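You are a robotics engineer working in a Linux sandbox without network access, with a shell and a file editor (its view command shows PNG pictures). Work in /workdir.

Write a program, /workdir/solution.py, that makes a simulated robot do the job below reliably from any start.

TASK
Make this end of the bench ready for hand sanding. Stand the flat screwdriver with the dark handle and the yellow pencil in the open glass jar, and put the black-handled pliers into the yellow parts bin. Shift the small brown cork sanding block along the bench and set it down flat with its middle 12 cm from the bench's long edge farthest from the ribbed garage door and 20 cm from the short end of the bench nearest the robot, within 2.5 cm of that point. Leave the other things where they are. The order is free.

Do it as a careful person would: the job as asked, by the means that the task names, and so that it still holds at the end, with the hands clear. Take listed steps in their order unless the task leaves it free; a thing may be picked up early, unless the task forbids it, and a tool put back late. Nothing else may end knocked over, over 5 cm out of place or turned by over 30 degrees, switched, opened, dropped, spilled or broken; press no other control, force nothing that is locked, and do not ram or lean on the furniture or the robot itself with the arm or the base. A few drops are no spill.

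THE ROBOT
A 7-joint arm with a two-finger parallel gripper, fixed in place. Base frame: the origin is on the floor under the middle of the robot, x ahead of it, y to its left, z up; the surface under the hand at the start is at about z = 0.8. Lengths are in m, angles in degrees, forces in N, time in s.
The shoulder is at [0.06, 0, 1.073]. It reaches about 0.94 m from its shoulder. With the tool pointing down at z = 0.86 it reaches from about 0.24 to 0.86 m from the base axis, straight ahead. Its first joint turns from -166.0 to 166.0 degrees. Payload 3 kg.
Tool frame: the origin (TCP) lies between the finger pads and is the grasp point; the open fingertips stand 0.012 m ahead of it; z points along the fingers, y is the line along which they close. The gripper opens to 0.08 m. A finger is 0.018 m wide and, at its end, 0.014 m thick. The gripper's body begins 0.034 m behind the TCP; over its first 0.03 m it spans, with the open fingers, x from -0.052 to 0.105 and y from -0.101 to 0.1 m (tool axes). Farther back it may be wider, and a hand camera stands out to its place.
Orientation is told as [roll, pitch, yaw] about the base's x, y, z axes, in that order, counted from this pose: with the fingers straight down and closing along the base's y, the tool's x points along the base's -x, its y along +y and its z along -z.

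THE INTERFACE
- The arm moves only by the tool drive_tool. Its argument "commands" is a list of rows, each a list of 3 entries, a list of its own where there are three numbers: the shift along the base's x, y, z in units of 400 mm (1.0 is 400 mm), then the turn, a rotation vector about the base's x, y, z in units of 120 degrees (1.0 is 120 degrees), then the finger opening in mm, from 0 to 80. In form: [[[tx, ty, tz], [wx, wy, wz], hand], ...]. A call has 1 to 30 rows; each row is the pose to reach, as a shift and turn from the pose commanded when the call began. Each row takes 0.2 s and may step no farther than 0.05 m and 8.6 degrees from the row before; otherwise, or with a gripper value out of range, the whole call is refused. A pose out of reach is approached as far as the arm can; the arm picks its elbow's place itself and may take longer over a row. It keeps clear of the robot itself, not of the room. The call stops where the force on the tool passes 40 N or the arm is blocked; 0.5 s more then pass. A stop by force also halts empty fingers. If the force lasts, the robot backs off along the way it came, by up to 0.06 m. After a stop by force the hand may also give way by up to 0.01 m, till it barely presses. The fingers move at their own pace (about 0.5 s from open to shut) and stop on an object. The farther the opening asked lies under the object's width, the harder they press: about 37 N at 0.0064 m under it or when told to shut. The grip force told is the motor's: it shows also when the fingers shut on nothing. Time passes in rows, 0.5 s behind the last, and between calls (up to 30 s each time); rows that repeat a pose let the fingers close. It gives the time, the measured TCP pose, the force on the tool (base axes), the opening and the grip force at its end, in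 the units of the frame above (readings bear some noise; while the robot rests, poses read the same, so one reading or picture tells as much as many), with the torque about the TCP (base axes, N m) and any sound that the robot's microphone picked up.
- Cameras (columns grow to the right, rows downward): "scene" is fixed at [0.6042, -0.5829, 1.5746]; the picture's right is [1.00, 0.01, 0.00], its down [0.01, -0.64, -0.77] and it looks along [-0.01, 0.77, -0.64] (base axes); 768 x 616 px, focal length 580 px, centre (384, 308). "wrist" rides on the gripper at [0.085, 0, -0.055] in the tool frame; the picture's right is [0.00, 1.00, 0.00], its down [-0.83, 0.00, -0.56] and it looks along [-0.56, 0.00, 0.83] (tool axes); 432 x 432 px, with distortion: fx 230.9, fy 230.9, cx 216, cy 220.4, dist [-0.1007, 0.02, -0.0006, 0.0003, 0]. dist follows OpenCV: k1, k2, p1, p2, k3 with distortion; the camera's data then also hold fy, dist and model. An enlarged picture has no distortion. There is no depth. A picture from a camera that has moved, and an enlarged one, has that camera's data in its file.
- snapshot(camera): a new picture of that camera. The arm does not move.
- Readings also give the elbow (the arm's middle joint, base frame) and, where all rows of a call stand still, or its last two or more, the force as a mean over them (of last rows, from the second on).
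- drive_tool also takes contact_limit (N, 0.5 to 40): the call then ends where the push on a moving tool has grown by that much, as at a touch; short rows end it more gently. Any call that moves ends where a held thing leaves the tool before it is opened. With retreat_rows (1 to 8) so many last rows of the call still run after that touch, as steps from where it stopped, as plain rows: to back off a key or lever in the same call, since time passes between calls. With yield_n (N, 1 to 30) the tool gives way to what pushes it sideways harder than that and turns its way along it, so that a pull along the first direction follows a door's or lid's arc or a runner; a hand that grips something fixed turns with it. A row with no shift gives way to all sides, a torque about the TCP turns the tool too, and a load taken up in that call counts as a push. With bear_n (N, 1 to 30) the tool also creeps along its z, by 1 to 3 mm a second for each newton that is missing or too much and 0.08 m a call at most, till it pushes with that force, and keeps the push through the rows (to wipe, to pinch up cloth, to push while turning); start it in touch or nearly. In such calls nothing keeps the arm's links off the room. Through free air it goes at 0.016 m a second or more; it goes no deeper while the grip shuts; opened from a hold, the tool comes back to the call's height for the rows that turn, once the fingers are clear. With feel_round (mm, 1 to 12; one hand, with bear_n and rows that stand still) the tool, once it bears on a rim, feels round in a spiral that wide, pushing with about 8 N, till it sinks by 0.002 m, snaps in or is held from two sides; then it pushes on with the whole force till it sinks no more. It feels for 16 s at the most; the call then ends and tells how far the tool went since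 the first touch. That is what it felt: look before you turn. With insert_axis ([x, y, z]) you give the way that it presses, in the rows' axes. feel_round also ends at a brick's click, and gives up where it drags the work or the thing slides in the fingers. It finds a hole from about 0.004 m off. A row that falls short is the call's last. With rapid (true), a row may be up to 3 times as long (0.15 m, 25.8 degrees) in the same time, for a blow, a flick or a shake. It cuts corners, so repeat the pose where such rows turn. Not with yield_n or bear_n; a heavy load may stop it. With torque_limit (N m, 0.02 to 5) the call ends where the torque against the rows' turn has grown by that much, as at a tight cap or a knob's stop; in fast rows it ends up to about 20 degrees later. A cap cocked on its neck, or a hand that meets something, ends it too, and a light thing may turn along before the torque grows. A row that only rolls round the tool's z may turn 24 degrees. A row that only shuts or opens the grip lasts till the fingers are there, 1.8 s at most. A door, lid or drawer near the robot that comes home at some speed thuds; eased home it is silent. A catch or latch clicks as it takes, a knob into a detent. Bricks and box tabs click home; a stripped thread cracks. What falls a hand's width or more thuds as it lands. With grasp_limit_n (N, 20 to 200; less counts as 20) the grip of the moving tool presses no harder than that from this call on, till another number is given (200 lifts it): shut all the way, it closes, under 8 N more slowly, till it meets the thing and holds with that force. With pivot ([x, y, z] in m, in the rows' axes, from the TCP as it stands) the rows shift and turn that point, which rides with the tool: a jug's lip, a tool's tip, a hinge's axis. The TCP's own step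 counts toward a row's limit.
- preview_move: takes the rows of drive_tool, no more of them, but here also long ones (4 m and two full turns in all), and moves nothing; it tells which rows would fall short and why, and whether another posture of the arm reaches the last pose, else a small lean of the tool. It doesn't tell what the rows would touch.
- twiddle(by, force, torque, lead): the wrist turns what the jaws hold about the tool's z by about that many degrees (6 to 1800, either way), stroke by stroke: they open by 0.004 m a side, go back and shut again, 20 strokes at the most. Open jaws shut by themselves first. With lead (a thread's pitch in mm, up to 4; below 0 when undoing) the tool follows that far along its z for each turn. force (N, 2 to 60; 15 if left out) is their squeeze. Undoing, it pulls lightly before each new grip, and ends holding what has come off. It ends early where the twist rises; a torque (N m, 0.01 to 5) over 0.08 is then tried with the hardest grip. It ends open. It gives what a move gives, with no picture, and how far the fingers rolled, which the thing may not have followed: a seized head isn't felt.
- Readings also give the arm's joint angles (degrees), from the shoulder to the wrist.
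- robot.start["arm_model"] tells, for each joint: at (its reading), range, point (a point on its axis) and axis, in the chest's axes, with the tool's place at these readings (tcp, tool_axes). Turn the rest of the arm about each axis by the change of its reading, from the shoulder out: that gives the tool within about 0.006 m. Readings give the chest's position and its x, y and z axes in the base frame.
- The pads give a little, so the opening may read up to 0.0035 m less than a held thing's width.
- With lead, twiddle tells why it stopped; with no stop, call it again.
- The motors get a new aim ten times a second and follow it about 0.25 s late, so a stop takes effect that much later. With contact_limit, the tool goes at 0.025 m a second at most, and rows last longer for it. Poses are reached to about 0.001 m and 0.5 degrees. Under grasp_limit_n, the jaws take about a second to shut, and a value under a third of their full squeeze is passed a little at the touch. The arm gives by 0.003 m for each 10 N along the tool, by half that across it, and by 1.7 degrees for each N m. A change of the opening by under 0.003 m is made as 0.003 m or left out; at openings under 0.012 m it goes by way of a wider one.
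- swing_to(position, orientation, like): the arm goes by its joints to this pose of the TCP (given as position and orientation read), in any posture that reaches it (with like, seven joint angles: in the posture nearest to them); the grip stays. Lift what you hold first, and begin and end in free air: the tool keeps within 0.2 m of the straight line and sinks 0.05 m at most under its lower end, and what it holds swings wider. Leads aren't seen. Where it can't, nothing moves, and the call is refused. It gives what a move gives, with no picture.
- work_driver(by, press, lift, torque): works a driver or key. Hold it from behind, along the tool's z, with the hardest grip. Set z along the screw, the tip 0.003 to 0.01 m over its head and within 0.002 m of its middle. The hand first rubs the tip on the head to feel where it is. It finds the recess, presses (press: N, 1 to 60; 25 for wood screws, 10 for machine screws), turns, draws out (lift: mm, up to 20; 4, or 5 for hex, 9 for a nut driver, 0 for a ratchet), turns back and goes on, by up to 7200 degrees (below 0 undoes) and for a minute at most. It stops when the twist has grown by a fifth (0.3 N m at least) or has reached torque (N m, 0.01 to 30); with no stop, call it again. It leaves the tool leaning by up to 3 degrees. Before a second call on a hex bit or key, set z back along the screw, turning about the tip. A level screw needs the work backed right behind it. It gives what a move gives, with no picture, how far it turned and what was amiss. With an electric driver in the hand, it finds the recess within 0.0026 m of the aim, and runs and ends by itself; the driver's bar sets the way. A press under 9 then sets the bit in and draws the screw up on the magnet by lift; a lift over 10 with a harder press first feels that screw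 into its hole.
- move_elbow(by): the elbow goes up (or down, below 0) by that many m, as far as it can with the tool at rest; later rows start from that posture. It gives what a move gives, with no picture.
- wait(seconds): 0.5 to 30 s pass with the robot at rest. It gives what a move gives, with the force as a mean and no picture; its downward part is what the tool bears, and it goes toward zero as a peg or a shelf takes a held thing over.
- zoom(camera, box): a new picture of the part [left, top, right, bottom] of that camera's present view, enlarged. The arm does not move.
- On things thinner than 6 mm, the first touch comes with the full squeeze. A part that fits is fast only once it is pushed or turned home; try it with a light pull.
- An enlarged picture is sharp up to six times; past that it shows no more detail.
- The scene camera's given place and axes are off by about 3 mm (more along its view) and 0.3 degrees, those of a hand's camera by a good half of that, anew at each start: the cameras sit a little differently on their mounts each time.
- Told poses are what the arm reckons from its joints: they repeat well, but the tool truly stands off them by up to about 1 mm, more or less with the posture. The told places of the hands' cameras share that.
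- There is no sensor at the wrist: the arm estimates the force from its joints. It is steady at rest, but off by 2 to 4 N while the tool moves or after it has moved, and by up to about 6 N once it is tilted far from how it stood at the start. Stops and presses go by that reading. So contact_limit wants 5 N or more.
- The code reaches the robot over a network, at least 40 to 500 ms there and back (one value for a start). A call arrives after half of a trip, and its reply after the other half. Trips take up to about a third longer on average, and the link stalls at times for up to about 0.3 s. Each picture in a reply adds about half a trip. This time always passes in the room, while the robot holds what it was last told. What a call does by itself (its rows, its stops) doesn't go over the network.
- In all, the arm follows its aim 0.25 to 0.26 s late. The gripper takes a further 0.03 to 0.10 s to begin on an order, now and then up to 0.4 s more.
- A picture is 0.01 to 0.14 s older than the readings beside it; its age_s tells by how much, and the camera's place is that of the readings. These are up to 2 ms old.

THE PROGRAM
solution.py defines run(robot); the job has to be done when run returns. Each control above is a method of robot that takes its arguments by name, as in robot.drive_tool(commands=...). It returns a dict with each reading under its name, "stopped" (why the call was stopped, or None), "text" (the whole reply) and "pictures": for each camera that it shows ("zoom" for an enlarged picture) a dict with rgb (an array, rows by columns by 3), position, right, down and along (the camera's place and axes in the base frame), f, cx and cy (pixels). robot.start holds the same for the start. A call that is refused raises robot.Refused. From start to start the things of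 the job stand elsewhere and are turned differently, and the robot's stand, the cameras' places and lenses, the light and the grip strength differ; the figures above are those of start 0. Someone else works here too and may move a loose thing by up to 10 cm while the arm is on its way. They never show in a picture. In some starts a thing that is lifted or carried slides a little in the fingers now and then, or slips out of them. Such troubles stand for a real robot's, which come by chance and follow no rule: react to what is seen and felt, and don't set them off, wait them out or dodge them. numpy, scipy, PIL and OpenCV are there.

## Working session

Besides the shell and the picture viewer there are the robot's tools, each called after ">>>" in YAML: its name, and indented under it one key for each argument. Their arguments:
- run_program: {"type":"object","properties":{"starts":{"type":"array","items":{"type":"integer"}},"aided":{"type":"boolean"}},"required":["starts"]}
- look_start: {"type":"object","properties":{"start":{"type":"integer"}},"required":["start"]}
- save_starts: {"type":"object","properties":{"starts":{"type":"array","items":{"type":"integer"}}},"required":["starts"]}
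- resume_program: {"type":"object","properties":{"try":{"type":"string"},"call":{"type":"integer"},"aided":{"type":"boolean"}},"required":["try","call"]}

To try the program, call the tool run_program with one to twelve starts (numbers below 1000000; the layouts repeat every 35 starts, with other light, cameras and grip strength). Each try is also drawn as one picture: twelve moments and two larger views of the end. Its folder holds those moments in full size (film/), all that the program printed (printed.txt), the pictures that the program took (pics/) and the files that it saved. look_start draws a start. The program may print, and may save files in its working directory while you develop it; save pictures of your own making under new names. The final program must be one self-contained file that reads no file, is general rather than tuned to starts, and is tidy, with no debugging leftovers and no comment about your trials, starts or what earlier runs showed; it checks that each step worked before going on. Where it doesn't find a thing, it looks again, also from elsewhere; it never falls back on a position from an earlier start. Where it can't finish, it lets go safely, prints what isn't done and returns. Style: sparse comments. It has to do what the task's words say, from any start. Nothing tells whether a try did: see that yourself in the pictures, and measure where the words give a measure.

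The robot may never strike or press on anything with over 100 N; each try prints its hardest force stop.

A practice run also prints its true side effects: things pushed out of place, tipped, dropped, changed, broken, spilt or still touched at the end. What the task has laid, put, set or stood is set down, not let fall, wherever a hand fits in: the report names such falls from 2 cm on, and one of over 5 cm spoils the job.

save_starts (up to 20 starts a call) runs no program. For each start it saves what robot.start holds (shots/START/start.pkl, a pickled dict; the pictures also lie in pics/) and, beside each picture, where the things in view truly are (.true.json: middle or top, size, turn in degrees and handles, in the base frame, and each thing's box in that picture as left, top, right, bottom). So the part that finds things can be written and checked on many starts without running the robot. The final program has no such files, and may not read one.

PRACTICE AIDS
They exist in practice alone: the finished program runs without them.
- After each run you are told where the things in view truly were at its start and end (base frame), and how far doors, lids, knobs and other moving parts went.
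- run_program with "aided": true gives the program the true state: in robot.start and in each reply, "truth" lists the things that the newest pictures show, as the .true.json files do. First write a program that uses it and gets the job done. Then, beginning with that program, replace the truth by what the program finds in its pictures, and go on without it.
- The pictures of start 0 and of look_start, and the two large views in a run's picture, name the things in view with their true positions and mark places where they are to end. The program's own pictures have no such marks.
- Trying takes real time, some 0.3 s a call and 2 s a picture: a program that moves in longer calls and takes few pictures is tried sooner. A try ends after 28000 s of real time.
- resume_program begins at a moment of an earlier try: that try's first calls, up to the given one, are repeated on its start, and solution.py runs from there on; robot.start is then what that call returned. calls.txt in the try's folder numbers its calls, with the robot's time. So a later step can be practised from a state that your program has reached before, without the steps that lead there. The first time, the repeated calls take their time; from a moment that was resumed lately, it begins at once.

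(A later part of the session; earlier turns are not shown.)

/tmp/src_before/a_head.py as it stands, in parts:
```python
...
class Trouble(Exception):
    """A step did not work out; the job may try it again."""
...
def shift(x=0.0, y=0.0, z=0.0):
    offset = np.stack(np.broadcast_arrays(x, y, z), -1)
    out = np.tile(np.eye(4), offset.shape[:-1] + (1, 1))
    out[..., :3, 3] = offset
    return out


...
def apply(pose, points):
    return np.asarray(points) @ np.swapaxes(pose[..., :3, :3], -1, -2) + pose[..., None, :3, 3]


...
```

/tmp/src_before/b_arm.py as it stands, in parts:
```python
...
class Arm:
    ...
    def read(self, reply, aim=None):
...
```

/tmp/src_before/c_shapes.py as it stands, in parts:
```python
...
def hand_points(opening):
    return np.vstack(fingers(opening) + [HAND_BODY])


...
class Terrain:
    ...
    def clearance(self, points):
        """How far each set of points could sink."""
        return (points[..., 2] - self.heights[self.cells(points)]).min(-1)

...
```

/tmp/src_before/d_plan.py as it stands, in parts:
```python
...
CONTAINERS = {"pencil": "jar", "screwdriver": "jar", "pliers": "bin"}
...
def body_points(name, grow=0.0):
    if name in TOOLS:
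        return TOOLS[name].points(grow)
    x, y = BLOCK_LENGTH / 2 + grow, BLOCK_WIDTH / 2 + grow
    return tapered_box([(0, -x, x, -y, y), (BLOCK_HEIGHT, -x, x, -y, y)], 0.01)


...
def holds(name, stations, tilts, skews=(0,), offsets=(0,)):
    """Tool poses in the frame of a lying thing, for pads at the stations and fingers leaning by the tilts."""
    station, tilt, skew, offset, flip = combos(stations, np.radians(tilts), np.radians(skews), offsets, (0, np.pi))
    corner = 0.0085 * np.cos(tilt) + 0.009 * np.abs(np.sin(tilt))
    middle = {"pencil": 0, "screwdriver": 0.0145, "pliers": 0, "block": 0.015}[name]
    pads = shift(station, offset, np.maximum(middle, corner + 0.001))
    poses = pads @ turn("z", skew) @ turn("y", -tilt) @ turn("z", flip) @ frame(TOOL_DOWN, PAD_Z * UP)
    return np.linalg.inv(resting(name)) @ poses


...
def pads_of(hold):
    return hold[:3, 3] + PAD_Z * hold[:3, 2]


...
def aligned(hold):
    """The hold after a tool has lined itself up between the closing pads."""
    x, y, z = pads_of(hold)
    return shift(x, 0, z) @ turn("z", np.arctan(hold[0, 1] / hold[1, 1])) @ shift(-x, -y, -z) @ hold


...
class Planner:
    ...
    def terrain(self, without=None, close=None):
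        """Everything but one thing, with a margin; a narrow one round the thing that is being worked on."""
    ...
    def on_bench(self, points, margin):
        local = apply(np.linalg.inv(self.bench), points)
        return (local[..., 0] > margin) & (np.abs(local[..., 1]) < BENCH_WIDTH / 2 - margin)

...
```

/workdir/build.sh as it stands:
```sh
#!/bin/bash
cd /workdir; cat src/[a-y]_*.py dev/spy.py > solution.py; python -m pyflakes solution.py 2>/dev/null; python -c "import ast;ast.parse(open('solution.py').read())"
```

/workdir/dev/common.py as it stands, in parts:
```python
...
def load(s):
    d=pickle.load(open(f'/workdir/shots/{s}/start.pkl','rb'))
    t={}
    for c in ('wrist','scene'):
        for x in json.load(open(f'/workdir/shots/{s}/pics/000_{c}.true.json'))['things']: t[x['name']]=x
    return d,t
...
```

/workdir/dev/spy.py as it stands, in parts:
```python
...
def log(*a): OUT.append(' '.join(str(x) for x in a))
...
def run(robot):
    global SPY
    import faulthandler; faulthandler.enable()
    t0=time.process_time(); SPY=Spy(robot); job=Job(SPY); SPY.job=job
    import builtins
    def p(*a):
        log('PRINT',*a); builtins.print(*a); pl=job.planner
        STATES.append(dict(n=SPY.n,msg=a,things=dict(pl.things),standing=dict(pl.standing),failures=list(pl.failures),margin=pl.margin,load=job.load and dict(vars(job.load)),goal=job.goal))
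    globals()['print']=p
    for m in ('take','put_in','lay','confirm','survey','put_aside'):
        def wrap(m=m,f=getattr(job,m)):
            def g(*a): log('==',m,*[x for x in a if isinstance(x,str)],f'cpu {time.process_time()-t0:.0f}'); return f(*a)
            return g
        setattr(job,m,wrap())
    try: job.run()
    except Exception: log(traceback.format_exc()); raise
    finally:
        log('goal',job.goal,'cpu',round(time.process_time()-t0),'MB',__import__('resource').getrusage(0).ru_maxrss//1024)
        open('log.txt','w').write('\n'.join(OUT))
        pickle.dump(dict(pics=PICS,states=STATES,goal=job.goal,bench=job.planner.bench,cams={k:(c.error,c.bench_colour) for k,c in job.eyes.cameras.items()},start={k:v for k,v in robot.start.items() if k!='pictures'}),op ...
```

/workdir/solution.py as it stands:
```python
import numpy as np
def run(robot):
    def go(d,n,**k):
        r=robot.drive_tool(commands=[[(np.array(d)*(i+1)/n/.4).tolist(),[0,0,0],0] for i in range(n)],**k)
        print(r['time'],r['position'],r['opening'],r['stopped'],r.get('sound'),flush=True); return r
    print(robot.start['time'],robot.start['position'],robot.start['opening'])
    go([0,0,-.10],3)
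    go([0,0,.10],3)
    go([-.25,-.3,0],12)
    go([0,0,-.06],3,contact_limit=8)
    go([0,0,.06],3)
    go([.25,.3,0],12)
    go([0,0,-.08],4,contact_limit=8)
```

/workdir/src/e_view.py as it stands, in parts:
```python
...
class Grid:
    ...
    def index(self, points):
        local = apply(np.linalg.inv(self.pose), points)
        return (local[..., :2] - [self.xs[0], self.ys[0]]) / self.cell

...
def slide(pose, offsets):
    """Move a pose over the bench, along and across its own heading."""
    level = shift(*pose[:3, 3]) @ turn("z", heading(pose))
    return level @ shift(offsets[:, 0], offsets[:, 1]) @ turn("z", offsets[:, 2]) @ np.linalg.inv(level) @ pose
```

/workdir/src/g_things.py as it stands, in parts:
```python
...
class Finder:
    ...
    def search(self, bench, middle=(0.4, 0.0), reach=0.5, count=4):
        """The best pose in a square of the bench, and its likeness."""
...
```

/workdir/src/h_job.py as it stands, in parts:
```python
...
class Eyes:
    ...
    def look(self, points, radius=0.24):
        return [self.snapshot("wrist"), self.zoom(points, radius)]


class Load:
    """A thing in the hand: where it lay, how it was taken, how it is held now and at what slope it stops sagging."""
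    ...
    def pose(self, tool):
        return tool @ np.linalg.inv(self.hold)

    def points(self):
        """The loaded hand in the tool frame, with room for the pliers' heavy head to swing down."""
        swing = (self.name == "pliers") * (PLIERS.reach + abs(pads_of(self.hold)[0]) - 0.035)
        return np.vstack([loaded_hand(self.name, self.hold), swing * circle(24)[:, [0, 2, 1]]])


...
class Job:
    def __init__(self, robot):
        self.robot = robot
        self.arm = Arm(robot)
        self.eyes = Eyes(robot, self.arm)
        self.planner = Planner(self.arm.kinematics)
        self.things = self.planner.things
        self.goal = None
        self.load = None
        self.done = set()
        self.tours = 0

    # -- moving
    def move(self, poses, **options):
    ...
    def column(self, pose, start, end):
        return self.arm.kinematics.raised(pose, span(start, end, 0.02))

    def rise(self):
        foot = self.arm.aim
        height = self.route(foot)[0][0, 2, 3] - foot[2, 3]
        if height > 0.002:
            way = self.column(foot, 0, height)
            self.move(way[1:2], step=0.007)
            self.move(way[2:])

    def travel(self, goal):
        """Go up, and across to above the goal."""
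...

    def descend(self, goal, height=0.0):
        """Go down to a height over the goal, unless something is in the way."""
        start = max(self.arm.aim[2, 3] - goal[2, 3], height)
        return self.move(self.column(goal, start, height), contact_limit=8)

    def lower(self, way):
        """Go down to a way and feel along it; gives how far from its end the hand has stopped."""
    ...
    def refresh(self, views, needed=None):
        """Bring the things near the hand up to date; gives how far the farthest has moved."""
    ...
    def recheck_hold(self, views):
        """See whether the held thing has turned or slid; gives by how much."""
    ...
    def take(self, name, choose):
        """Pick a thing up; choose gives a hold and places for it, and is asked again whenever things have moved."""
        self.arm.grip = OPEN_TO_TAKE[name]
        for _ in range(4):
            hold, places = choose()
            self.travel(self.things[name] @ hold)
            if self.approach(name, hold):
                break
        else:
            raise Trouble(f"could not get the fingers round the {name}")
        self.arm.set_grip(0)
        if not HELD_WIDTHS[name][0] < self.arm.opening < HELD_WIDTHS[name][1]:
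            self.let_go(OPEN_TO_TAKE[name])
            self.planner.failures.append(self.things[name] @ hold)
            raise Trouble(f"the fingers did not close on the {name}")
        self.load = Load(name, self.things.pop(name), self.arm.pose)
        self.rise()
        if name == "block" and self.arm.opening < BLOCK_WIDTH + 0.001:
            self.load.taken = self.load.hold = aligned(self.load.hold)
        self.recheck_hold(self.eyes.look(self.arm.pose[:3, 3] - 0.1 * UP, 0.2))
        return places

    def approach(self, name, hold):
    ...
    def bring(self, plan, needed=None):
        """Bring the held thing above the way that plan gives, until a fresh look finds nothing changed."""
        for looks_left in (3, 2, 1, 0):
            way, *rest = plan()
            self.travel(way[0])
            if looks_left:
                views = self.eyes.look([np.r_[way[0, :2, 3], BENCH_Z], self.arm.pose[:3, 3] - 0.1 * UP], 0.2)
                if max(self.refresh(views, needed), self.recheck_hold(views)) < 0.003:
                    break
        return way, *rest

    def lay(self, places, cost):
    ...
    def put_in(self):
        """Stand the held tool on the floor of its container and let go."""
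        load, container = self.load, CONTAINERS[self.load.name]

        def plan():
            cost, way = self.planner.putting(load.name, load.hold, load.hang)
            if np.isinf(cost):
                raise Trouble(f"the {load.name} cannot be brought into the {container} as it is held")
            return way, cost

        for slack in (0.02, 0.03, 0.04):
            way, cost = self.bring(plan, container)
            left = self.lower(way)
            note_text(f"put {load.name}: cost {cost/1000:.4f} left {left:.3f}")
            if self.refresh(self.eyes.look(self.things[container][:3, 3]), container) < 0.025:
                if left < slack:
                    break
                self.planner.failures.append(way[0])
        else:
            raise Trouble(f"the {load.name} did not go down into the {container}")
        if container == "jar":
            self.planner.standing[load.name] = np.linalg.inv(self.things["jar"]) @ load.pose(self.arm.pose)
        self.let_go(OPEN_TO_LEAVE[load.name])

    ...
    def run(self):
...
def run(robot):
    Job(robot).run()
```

```bash
cd /workdir && ./build.sh; cd dev && cat > pl.py <<'E'
import sys,glob,re,numpy as np
for pat in sys.argv[1:]:
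  for d in sorted(glob.glob(f'/workdir/runs/{pat}*')):
    try: L=open(d+'/log.txt').read().split('\n')
    except Exception: continue
    o=[]; last=None; prev=''
    for l in L:
        m=re.match(r'(\d+) \w+ (\S+) \[.*?, .*?, (.*?)\].* op (\S+) pliers t(\d+) inhand \[(.*?)\]',l)
        if l.startswith('== take'): last=None
        if m and float(m[3])>.82:
            p=np.array(m[6].split(),float); op=float(m[4])*1000
            if last is None: o.append(f"\n    op0 {float(re.search(r' op (\S+)',prev)[1])*1000:.1f}")
            if last is None or abs(op-last[1])>.15 or np.abs(p-last[0]).max()>2.5: o.append(f"[{m[1]} z{float(m[3]):.2f} {op:.1f} {p[0]:.0f},{p[2]:.0f}]"); last=(p,op)
        if 'hold pliers' in l:
            a,b=l.split('->'); a=a[a.index('['):]
            if a.strip()!=b.strip(): o.append('{'+re.sub(' +',' ',b.replace('.',''))+'}')
        if ' op ' in l: prev=l
    print(d.split('/')[-1],' '.join(x for x in ' '.join(o).split('\n') if x.count('[')>1))
E
python3 pl.py 012 013 014 | cut -c1-330
```

```text
012_start70     op0 53.9 [139 z0.83 53.9 -53,46] { [-53 0 46] 146} [148 z0.94 54.1 -56,40]
012_start71     op0 54.4 [136 z0.83 54.4 -50,49] [137 z1.05 0.0 54,222] [138 z1.05 0.0 63,245]      op0 54.2 [163 z0.83 54.2 55,41] [171 z0.96 54.2 57,38]
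012_start72     op0 54.2 [111 z0.83 54.2 39,60] [112 z1.10 54.3 23,70] { [23 0 69] 67} [120 z0.92 54.2 53,42]
012_start73     op0 54.3 [112 z0.83 54.3 -61,23] { [-62 -0 21] 168} [122 z0.94 54.3 -62,15]
012_start74     op0 53.8 [83 z0.83 53.8 47,54] [84 z1.10 53.8 43,57] { [44 -0 57] 49} [94 z0.94 53.8 38,63] [96 z0.93 53.8 40,60] [97 z0.91 53.8 48,53]
012_start75     op0 54.6 [58 z0.83 54.6 60,25] { [58 0 27] 18} [68 z0.94 54.6 61,23] [69 z0.91 54.3 61,19]
012_start78     op0 54.4 [56 z0.83 54.4 38,60] [57 z1.10 54.4 23,69] { [22 0 63] 65} [64 z0.91 54.2 44,53]
012_start79     op0 54.2 [111 z0.83 54.2 -53,41] [115 z1.13 53.9 -53,41]
012_start80     op0 54.2 [85 z0.83 54.2 -66,6] { [-65 0 4] -179} [94 z0.95 54.2 -67,1]
012_start81     op0 54.1 [85 z0.83 54.1 46,51] [95 z0.90 54.1 51,45]
013_start74     op0 54.0 [83 z0.83 54.0 45,53] [87 z1.10 54.0 42,56] [91 z0.90 54.0 50,46]
013_start76     op0 54.3 [113 z0.83 54.3 -63,25] { [-60 -0 26] 165} [125 z0.93 54.3 -65,17]
013_start77     op0 52.3 [55 z0.83 52.3 15,14] [62 z0.83 51.7 12,13]      op0 54.2 [83 z0.83 54.2 -64,25] { [-61 -0 24] 167} [91 z0.92 54.0 -65,19]
013_start82     op0 54.2 [55 z0.83 54.2 63,25] [63 z0.92 54.0 65,22]
013_start83     op0 54.3 [85 z0.83 54.3 -61,25] { [-61 -0 22] 168} [98 z0.96 54.0 -62,32] [101 z0.95 54.0 -64,29] [103 z0.95 54.0 -64,26] [108 z1.12 54.0 -64,29] [113 z0.94 54.0 -65,22]
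013_start84     op0 54.5 [83 z0.83 54.5 -66,5] [92 z0.94 54.5 -66,2]
013_start85     op0 54.4 [87 z0.83 54.4 62,23] [95 z0.91 54.3 63,17]
013_start86     op0 54.2 [110 z0.83 54.2 -63,26] [111 z0.92 0.0 -26,119]      op0 54.2 [141 z0.83 54.2 -65,25] [142 z1.10 54.2 -64,29] { [-62 0 27] 164} [149 z0.93 53.8 -66,18]
013_start88     op0 54.4 [114 z0.83 54.4 -62,23] { [-61 -0 22] 167} [118 z1.11 53.6 -62,31] { [-64 -0 32] 165} [126 z1.07 0.0 -128,225]
013_start89     op0 54.0 [55 z0.83 54.0 57,42] [63 z0.91 54.0 61,35]
013_start90     op0 54.2 [85 z0.83 54.2 62,24] [94 z0.92 54.2 63,18]
014_start87     op0 54.0 [136 z0.83 54.0 48,53] [144 z0.90 54.0 52,47]
014_start91     op0 54.1 [56 z0.83 54.1 54,41] [64 z0.93 54.1 57,35]
```

```bash
cd /workdir && python3 - <<'E'
def sub(f,a,b):
    s=open(f).read(); assert s.count(a)==1,(f,a,s.count(a)); open(f,'w').write(s.replace(a,b))
f='src/h_job.py'
sub(f,'''    def descend(self, goal, height=0.0):
        """Go down to a height over the goal, unless something is in the way."""
        start = max(self.arm.aim[2, 3] - goal[2, 3], height)
        return self.move(self.column(goal, start, height), contact_limit=8)
''','''    def descend(self, goal, height=0.0, contact_limit=8):
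        """Go down to a height over the goal, unless something is in the way."""
        start = max(self.arm.aim[2, 3] - goal[2, 3], height)
        options = {"contact_limit": contact_limit} if contact_limit else {}
        return self.move(self.column(goal, start, height), **options)
''')
sub(f,'''        """Bring the held thing above the way that plan gives, until a fresh look finds nothing changed."""
        for looks_left in (3, 2, 1, 0):
            way, *rest = plan()
            self.travel(way[0])
            if looks_left:
                views = self.eyes.look([np.r_[way[0, :2, 3], BENCH_Z], self.arm.pose[:3, 3] - 0.1 * UP], 0.2)
                if max(self.refresh(views, needed), self.recheck_hold(views)) < 0.003:
                    break
        return way, *rest
''','''        """Bring the held thing above the way that plan gives, until a fresh look finds little changed."""
        change = np.inf
        for looks_left in (3, 2, 1, 0):
            way, *rest = plan()
            self.travel(way[0])
            if change < 0.012 or not looks_left:
                break
            views = self.eyes.look([np.r_[way[0, :2, 3], BENCH_Z], self.arm.pose[:3, 3] - 0.1 * UP], 0.2)
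            change = max(self.refresh(views, needed), self.recheck_hold(views))
            if change < 0.003:
                break
        return way, *rest
''')
sub(f,'''            way, cost = self.bring(plan, container)
            left = self.lower(way)
''','''            way, cost = self.bring(plan, container)
            if container == "bin":
                over_rim = apply(way[0], hand_points(0.08))[:, 2].min() - BENCH_Z - BIN_HEIGHT
                self.descend(way[0], max(0.025, 0.02 - over_rim), contact_limit=None)
            left = self.lower(way)
''')
sub(f,'''        self.load = Load(name, self.things.pop(name), self.arm.pose)
        self.rise()
        if name == "block" and self.arm.opening < BLOCK_WIDTH + 0.001:
            self.load.taken = self.load.hold = aligned(self.load.hold)
        self.recheck_hold(self.eyes.look(self.arm.pose[:3, 3] - 0.1 * UP, 0.2))
        return places
''','''        load = self.load = Load(name, self.things.pop(name), self.arm.pose)
        self.rise()
        if name == "block" and self.arm.opening < BLOCK_WIDTH + 0.001:
            load.taken = load.hold = aligned(load.hold)
        self.recheck_hold(self.eyes.look(self.arm.pose[:3, 3] - 0.1 * UP, 0.2))
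        if name == "pliers" and places is None and self.fresh_grips < 2 and load.is_shallow():
            self.fresh_grips += 1
            raise Trouble("the pliers have slid to the fingertips and need a fresh grip")
        return places
''')
sub(f,'''    def points(self):
        """The loaded''','''    def is_shallow(self):
        return pads_of(self.hold)[2] > pads_of(self.taken)[2] + 0.005

    def points(self):
        """The loaded''')
sub(f,'''        self.tours = 0
''','''        self.tours = self.fresh_grips = 0
''')
sub('src/d_plan.py','"screwdriver": 0.0145','"screwdriver": 0.012')
s=open('dev/spy.py').read()
s=s.replace('''    try: job.run()''','''    if globals().get('FAKE'):
        rng=np.random.default_rng(int(abs(robot.start['position'][0])*1e4+robot.start['pictures']['scene']['rgb'].sum())%10000); seen=set()
        def fake(n):
            if n in seen or rng.random()<.25: seen.add(n); return
            seen.add(n); pl=job.planner; T=pl.terrain(n); p=job.things[n]
            P=(np.vstack([x.points for x in PARTS[n]]) if n in('bin','jar') else body_points(n))*[1,1,0]
            for _ in range(200):
                a=rng.uniform(0,6.28); q=shift(*(rng.uniform(.04,.1)*np.array([np.cos(a),np.sin(a),0])))@slide(p,np.array([[0,0,rng.uniform(-.5,.5)*(n!='jar')]]))[0]
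                Q=apply(q,P); Q[:,2]=BENCH_Z+.002
                if T.clearance(Q)>0 and pl.on_bench(Q,.01).all() and pl.clutter.clearance(Q)>0: job.things[n]=q; log('== FAKE',n,((q-p)[:2,3]*1000).round()); return
        take,put_in=job.take,job.put_in
        job.take=lambda n,c:(fake(n),take(n,c))[1]
        job.put_in=lambda:(fake(CONTAINERS[job.load.name]),put_in())[1]
    try: job.run()''')
open('dev/spy.py','w').write(s)
E
cat build.sh; ./build.sh; cd dev; cat t_plan.py | head -30; grep -h MOVED ../runs/01[1-4]*/log.txt | grep -v -E "pencil|pliers|screwdriver" | cut -c1-120
```

```text
#!/bin/bash
cd /workdir; cat src/[a-y]_*.py dev/spy.py > solution.py; python -m pyflakes solution.py 2>/dev/null; python -c "import ast;ast.parse(open('solution.py').read())"
from lib import *
import time,sys
deg=np.degrees
def hs(h): return f'{h[0,3]*1000:.0f}/{deg(tilt_of(h)):.0f}{"F" if h[0,0]>0 else "B"}'
def slope(p,h): return -deg(np.arcsin((p@np.linalg.inv(h))[2,0]))
for s in eval(sys.argv[1]):
    d,t=load(s); K=Kinematics(d); pl=Planner(K); pl.things.update(truth_things(t,bench(t))); pl.bench=true_bench(t); o=f'{s:2d} '; t0=time.time()
    goal=apply(pl.bench,[(.2,.3,0)])[0]
    for name in ('pencil','pliers','screwdriver'):
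        try:
            h,places=pl.for_tool(name,goal,True); st=''
            if places is not None:
                h0=aligned(h); pl.things.pop(name); pl.things[name]=pl.laying(name,h0,h0,*places)[1]; h,places=pl.for_tool(name,goal,True); st=f'S({hs(h0)})' if places is None else 'STAGE AGAIN'
            pl.things.pop(name); c,w=pl.putting(name,h)
            o+=f'|{name[:3]} {st} {hs(h)} {c:.1f}'
            if name!='pliers': pl.standing[name]=np.linalg.inv(pl.things['jar'])@w[-1]@np.linalg.inv(h)
            else:
                o+=f' z{(w[-1][2,3]-.8)*1000:.0f}'
                for a in (25,55,80):
                    c,w=pl.putting(name,swung(h,np.radians(a)),np.radians(a)); o+=f' [{a}: {c:.1f}'+(f' z{(w[-1][2,3]-.8)*1000:.0f}]' if w is not None else ']')
        except Trouble as e: o+=f'| {name} FAIL'; pl.things.pop(name,0)
    try: o+='|block '+hs(pl.for_block(goal)[0])
    except Trouble: o+='|block FAIL'
    print(o,f'{time.time()-t0:.0f}s',flush=True)
   MOVED parts bin [0.674, 0.634, 0.862] [0.678, 0.637, 0.863] -56.0 -56.0 tilt 0
   MOVED parts bin [0.359, 0.871, 0.862] [0.361, 0.881, 0.863] 78.0 79.0 tilt 0
   MOVED parts bin [0.361, 0.881, 0.863] [0.361, 0.887, 0.863] 79.0 78.0 tilt 0
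   MOVED parts bin [0.361, 0.887, 0.863] [0.36, 0.906, 0.863] 78.0 76.0 tilt 0
   MOVED parts bin [0.667, 0.503, 0.862] [0.668, 0.506, 0.863] -20.0 -20.0 tilt 0
   MOVED long mitred rail [0.085, 0.613, 0.819] [-0.293, 0.638, 0.819] 88.0 -93.0 tilt 0
   MOVED long mitred rail [-0.293, 0.638, 0.819] [0.085, 0.613, 0.819] -93.0 88.0 tilt 0
   MOVED parts bin [0.617, 0.606, 0.862] [0.615, 0.608, 0.863] -145.0 -145.0 tilt 0
   MOVED parts bin [0.906, 0.221, 0.863] [0.909, 0.22, 0.862] -148.0 -148.0 tilt 0
   MOVED parts bin [0.605, 0.559, 0.863] [0.602, 0.563, 0.862] -145.0 -145.0 tilt 0
   MOVED parts bin [0.833, 0.382, 0.862] [0.84, 0.383, 0.862] -74.0 -74.0 tilt 0
```

```bash
cd /workdir/dev; grep -l "0.36, 0.906" ../runs/01[1-4]*/log.txt; export OMP_NUM_THREADS=1; (timeout 570 python3 t_plan.py "range(0,35,2)" > o0.txt 2>&1 & timeout 570 python3 t_plan.py "range(1,35,2)" > o1.txt 2>&1; wait); cat o0.txt o1.txt | sort -n
```

```text
../runs/011_start44/log.txt
 0 |pen S(0/0F) -61/45F 1.4|pli S(51/-20B) -68/30B 8.0 z137 [25: 9.1 z154] [55: 7.5 z126] [80: 9.8 z137]|scr  -77/33F 1.3|block 0/0F 10s
 1 |pen S(30/0F) -61/45F 1.4|pli S(-15/0B) -68/30B 8.9 z146 [25: 9.9 z154] [55: 11.9 z137] [80: 11.5 z146]|scr  -75/3F 1.5|block -1/15F 10s
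 2 |pen S(0/0F) -61/45F 1.4|pli S(-15/0F) -68/42F 7.0 z116 [25: 7.5 z116] [55: 7.9 z126] [80: 8.3 z126]|scr  -77/33F 1.2|block 0/0F 15s
 3 |pen S(0/0F) -61/45F 1.4|pli S(-15/0F) -68/30B 7.8 z126 [25: 9.0 z137] [55: 8.1 z126] [80: 9.9 z136]|scr  -76/18F 1.3|block 1/-15B 12s
 4 |pen S(0/0F) -61/45F 1.7|pli  -68/42F 5.7 z97 [25: 6.9 z116] [55: 7.2 z115] [80: 7.7 z126]|scr  -77/33F 1.4|block 43/-15F 14s
 5 |pen  -60/20F 4.1|pli  -67/15F 6.5 z114 [25: 5.8 z96] [55: 5.9 z96] [80: 7.5 z114]|scr  -77/33F 1.3|block 0/0F 10s
 6 |pen S(0/0B) -61/32F 4.0|pli S(51/-20B) -67/15B 7.4 z125 [25: 8.4 z136] [55: 6.6 z104] [80: 9.9 z125]|scr  -75/3F 3.3|block 0/0F 14s
 7 |pen  -60/20F 4.0|pli S(-16/20F) -67/15B 6.5 z114 [25: 7.9 z125] [55: 6.2 z96] [80: 8.1 z114]|scr  -77/33F 1.2|block -1/15F 11s
 8 |pen  -61/32F 2.7|pli  -68/42F 5.4 z97 [25: 5.7 z97] [55: 6.6 z106] [80: 7.1 z116]|scr  -77/33B 1.3|block 0/0F 18s
 9 |pen S(0/0F) -61/45F 1.4|pli S(-15/0F) -68/30B 10.5 z153 [25: inf] [55: inf] [80: 12.1 z154]|scr  -77/33F 1.3|block 0/0F 11s
10 |pen S(0/0F) -61/45F 1.4|pli  -66/0B 8.2 z134 [25: 8.3 z134] [55: 9.1 z135] [80: 9.9 z145]|scr  -77/33F 1.2|block 1/-15F 13s
11 |pen S(0/0F) -61/45F 1.4|pli  -68/42F 5.4 z97 [25: 5.7 z97] [55: 7.0 z106] [80: 7.3 z116]|scr  -76/18F 1.2|block 0/0B 19s
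12 |pen  -60/20F 4.0|pli  -67/15F 6.5 z114 [25: 7.7 z125] [55: 7.9 z125] [80: 8.9 z125]|scr  -76/18F 1.5|block 0/0F 13s
13 |pen S(0/0F) -61/45F 1.4|pli  -67/15B 6.6 z114 [25: 8.0 z136] [55: 6.5 z104] [80: 9.1 z125]|scr  -77/33F 1.3|block 0/0F 15s
14 |pen S(30/0F) -61/45F 1.4|pli  -66/0B 8.1 z134 [25: 6.6 z113] [55: 6.4 z103] [80: 6.9 z103]|scr  -76/18F 1.4|block 0/0F 17s
15 |pen  -60/20F 4.1|pli S(-15/0F) -67/15F 6.6 z114 [25: 7.7 z125] [55: 7.9 z125] [80: 9.0 z125]|scr  -77/33F 1.4|block -1/15F 19s
16 |pen S(-1/20F) -61/45F 1.4|pli S(-71/20B) -67/15B 7.8 z125 [25: 8.8 z145] [55: 6.7 z104] [80: 10.4 z136]|scr  -76/18F 1.3|block -1/15F 19s
17 |pen S(0/0F) -61/45F 1.4|pli S(-14/-20F) -68/42F 6.2 z97 [25: 6.5 z116] [55: 7.0 z116] [80: 7.5 z127]|scr  -77/33F 1.3|block 0/0F 24s
18 |pen S(0/0F) -61/45F 1.4|pli S(-15/0F) -67/15B 6.8 z114 [25: 8.0 z125] [55: 6.4 z96] [80: 8.5 z114]|scr  -77/33F 1.3|block -1/15F 16s
19 |pen  -60/20F 4.0|pli  -68/30F 6.1 z105 [25: 6.9 z115] [55: 7.0 z116] [80: 7.5 z115]|scr  -77/33F 1.4|block 0/0F 12s
20 |pen S(0/0F) -61/45F 1.4|pli  -67/15F 6.5 z114 [25: 7.7 z125] [55: 7.2 z115] [80: 8.8 z125]|scr  -77/33F 1.2|block 0/0B 12s
21 |pen  -61/32F 2.7|pli  -68/30F 7.7 z126 [25: 8.7 z137] [55: 8.4 z126] [80: 9.3 z137]|scr  -77/33F 1.1|block -1/15F 11s
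22 |pen S(-1/20F) -61/45F 1.4|pli  -68/42F 5.4 z97 [25: 5.6 z97] [55: 6.4 z106] [80: 6.8 z116]|scr  -76/18B 1.4|block 0/0F 20s
23 |pen S(0/0F) -61/45F 1.4|pli  -68/42F 5.7 z97 [25: 5.6 z97] [55: 6.4 z106] [80: 6.9 z116]|scr  -77/33F 1.3|block 0/0F 13s
24 |pen  -60/20F 4.0|pli  -67/15B 6.6 z114 [25: 8.2 z136] [55: 6.5 z104] [80: 9.1 z125]|scr  -77/33F 1.2|block 0/0B 11s
25 |pen  -61/32F 2.6|pli S(-14/-20B) -67/15B 8.1 z136 [25: 8.7 z145] [55: 6.8 z104] [80: 10.6 z136]|scr  -77/33F 1.4|block 0/0F 16s
26 |pen S(29/20F) -61/45F 1.5|pli S(50/0B) -67/15B 7.3 z125 [25: 8.0 z125] [55: 9.1 z136] [80: 9.4 z136]|scr  -77/33B 1.3|block 1/-15F 23s
27 |pen  -60/20F 4.0|pli S(50/0F) -67/15B 8.2 z125 [25: 8.8 z145] [55: 6.7 z104] [80: 10.4 z136]|scr  -76/18B 1.5|block 0/0F 18s
28 |pen  -61/32F 2.9|pli  -68/30F 8.0 z126 [25: 8.9 z137] [55: 8.4 z126] [80: 9.6 z126]|scr  -77/33F 1.3|block -1/15F 12s
29 |pen S(1/-20B) -61/45F 1.6|pli S(-15/0F) -68/42F 5.6 z97 [25: 6.7 z116] [55: 7.4 z126] [80: 8.6 z137]|scr  -76/18F 1.6|block 1/-15B 28s
30 |pen  -61/45F 1.4|pli  -68/42F 5.4 z97 [25: 5.6 z97] [55: 6.2 z106] [80: 6.8 z116]|scr  -77/33B 1.1|block 0/0F 22s
31 |pen S(-1/20F) -61/45F 1.9|pli  -68/30F 6.0 z105 [25: 6.7 z115] [55: 7.0 z115] [80: 8.4 z126]|scr  -76/18B 1.5|block 44/-30F 20s
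32 |pen  -60/20F 4.0|pli S(-14/-20B) -67/15B 6.9 z114 [25: 7.9 z125] [55: 8.3 z125] [80: 9.0 z125]|scr  -77/33F 1.2|block -1/15F 16s
33 |pen  -60/20F 5.2|pli  -68/42F 5.6 z97 [25: 5.6 z97] [55: 6.7 z106] [80: 6.9 z116]|scr  -76/18F 2.2|block 2/-30F 14s
34 |pen S(0/0F) -61/45F 1.4|pli  -67/15B 6.9 z114 [25: 7.8 z125] [55: 8.0 z125] [80: 8.8 z125]|scr  -77/33F 1.3|block 43/-15F 16s
```

```bash
cd /workdir; ./build.sh; echo "FAKE=True" >> solution.py
```

```text
(no output)
```

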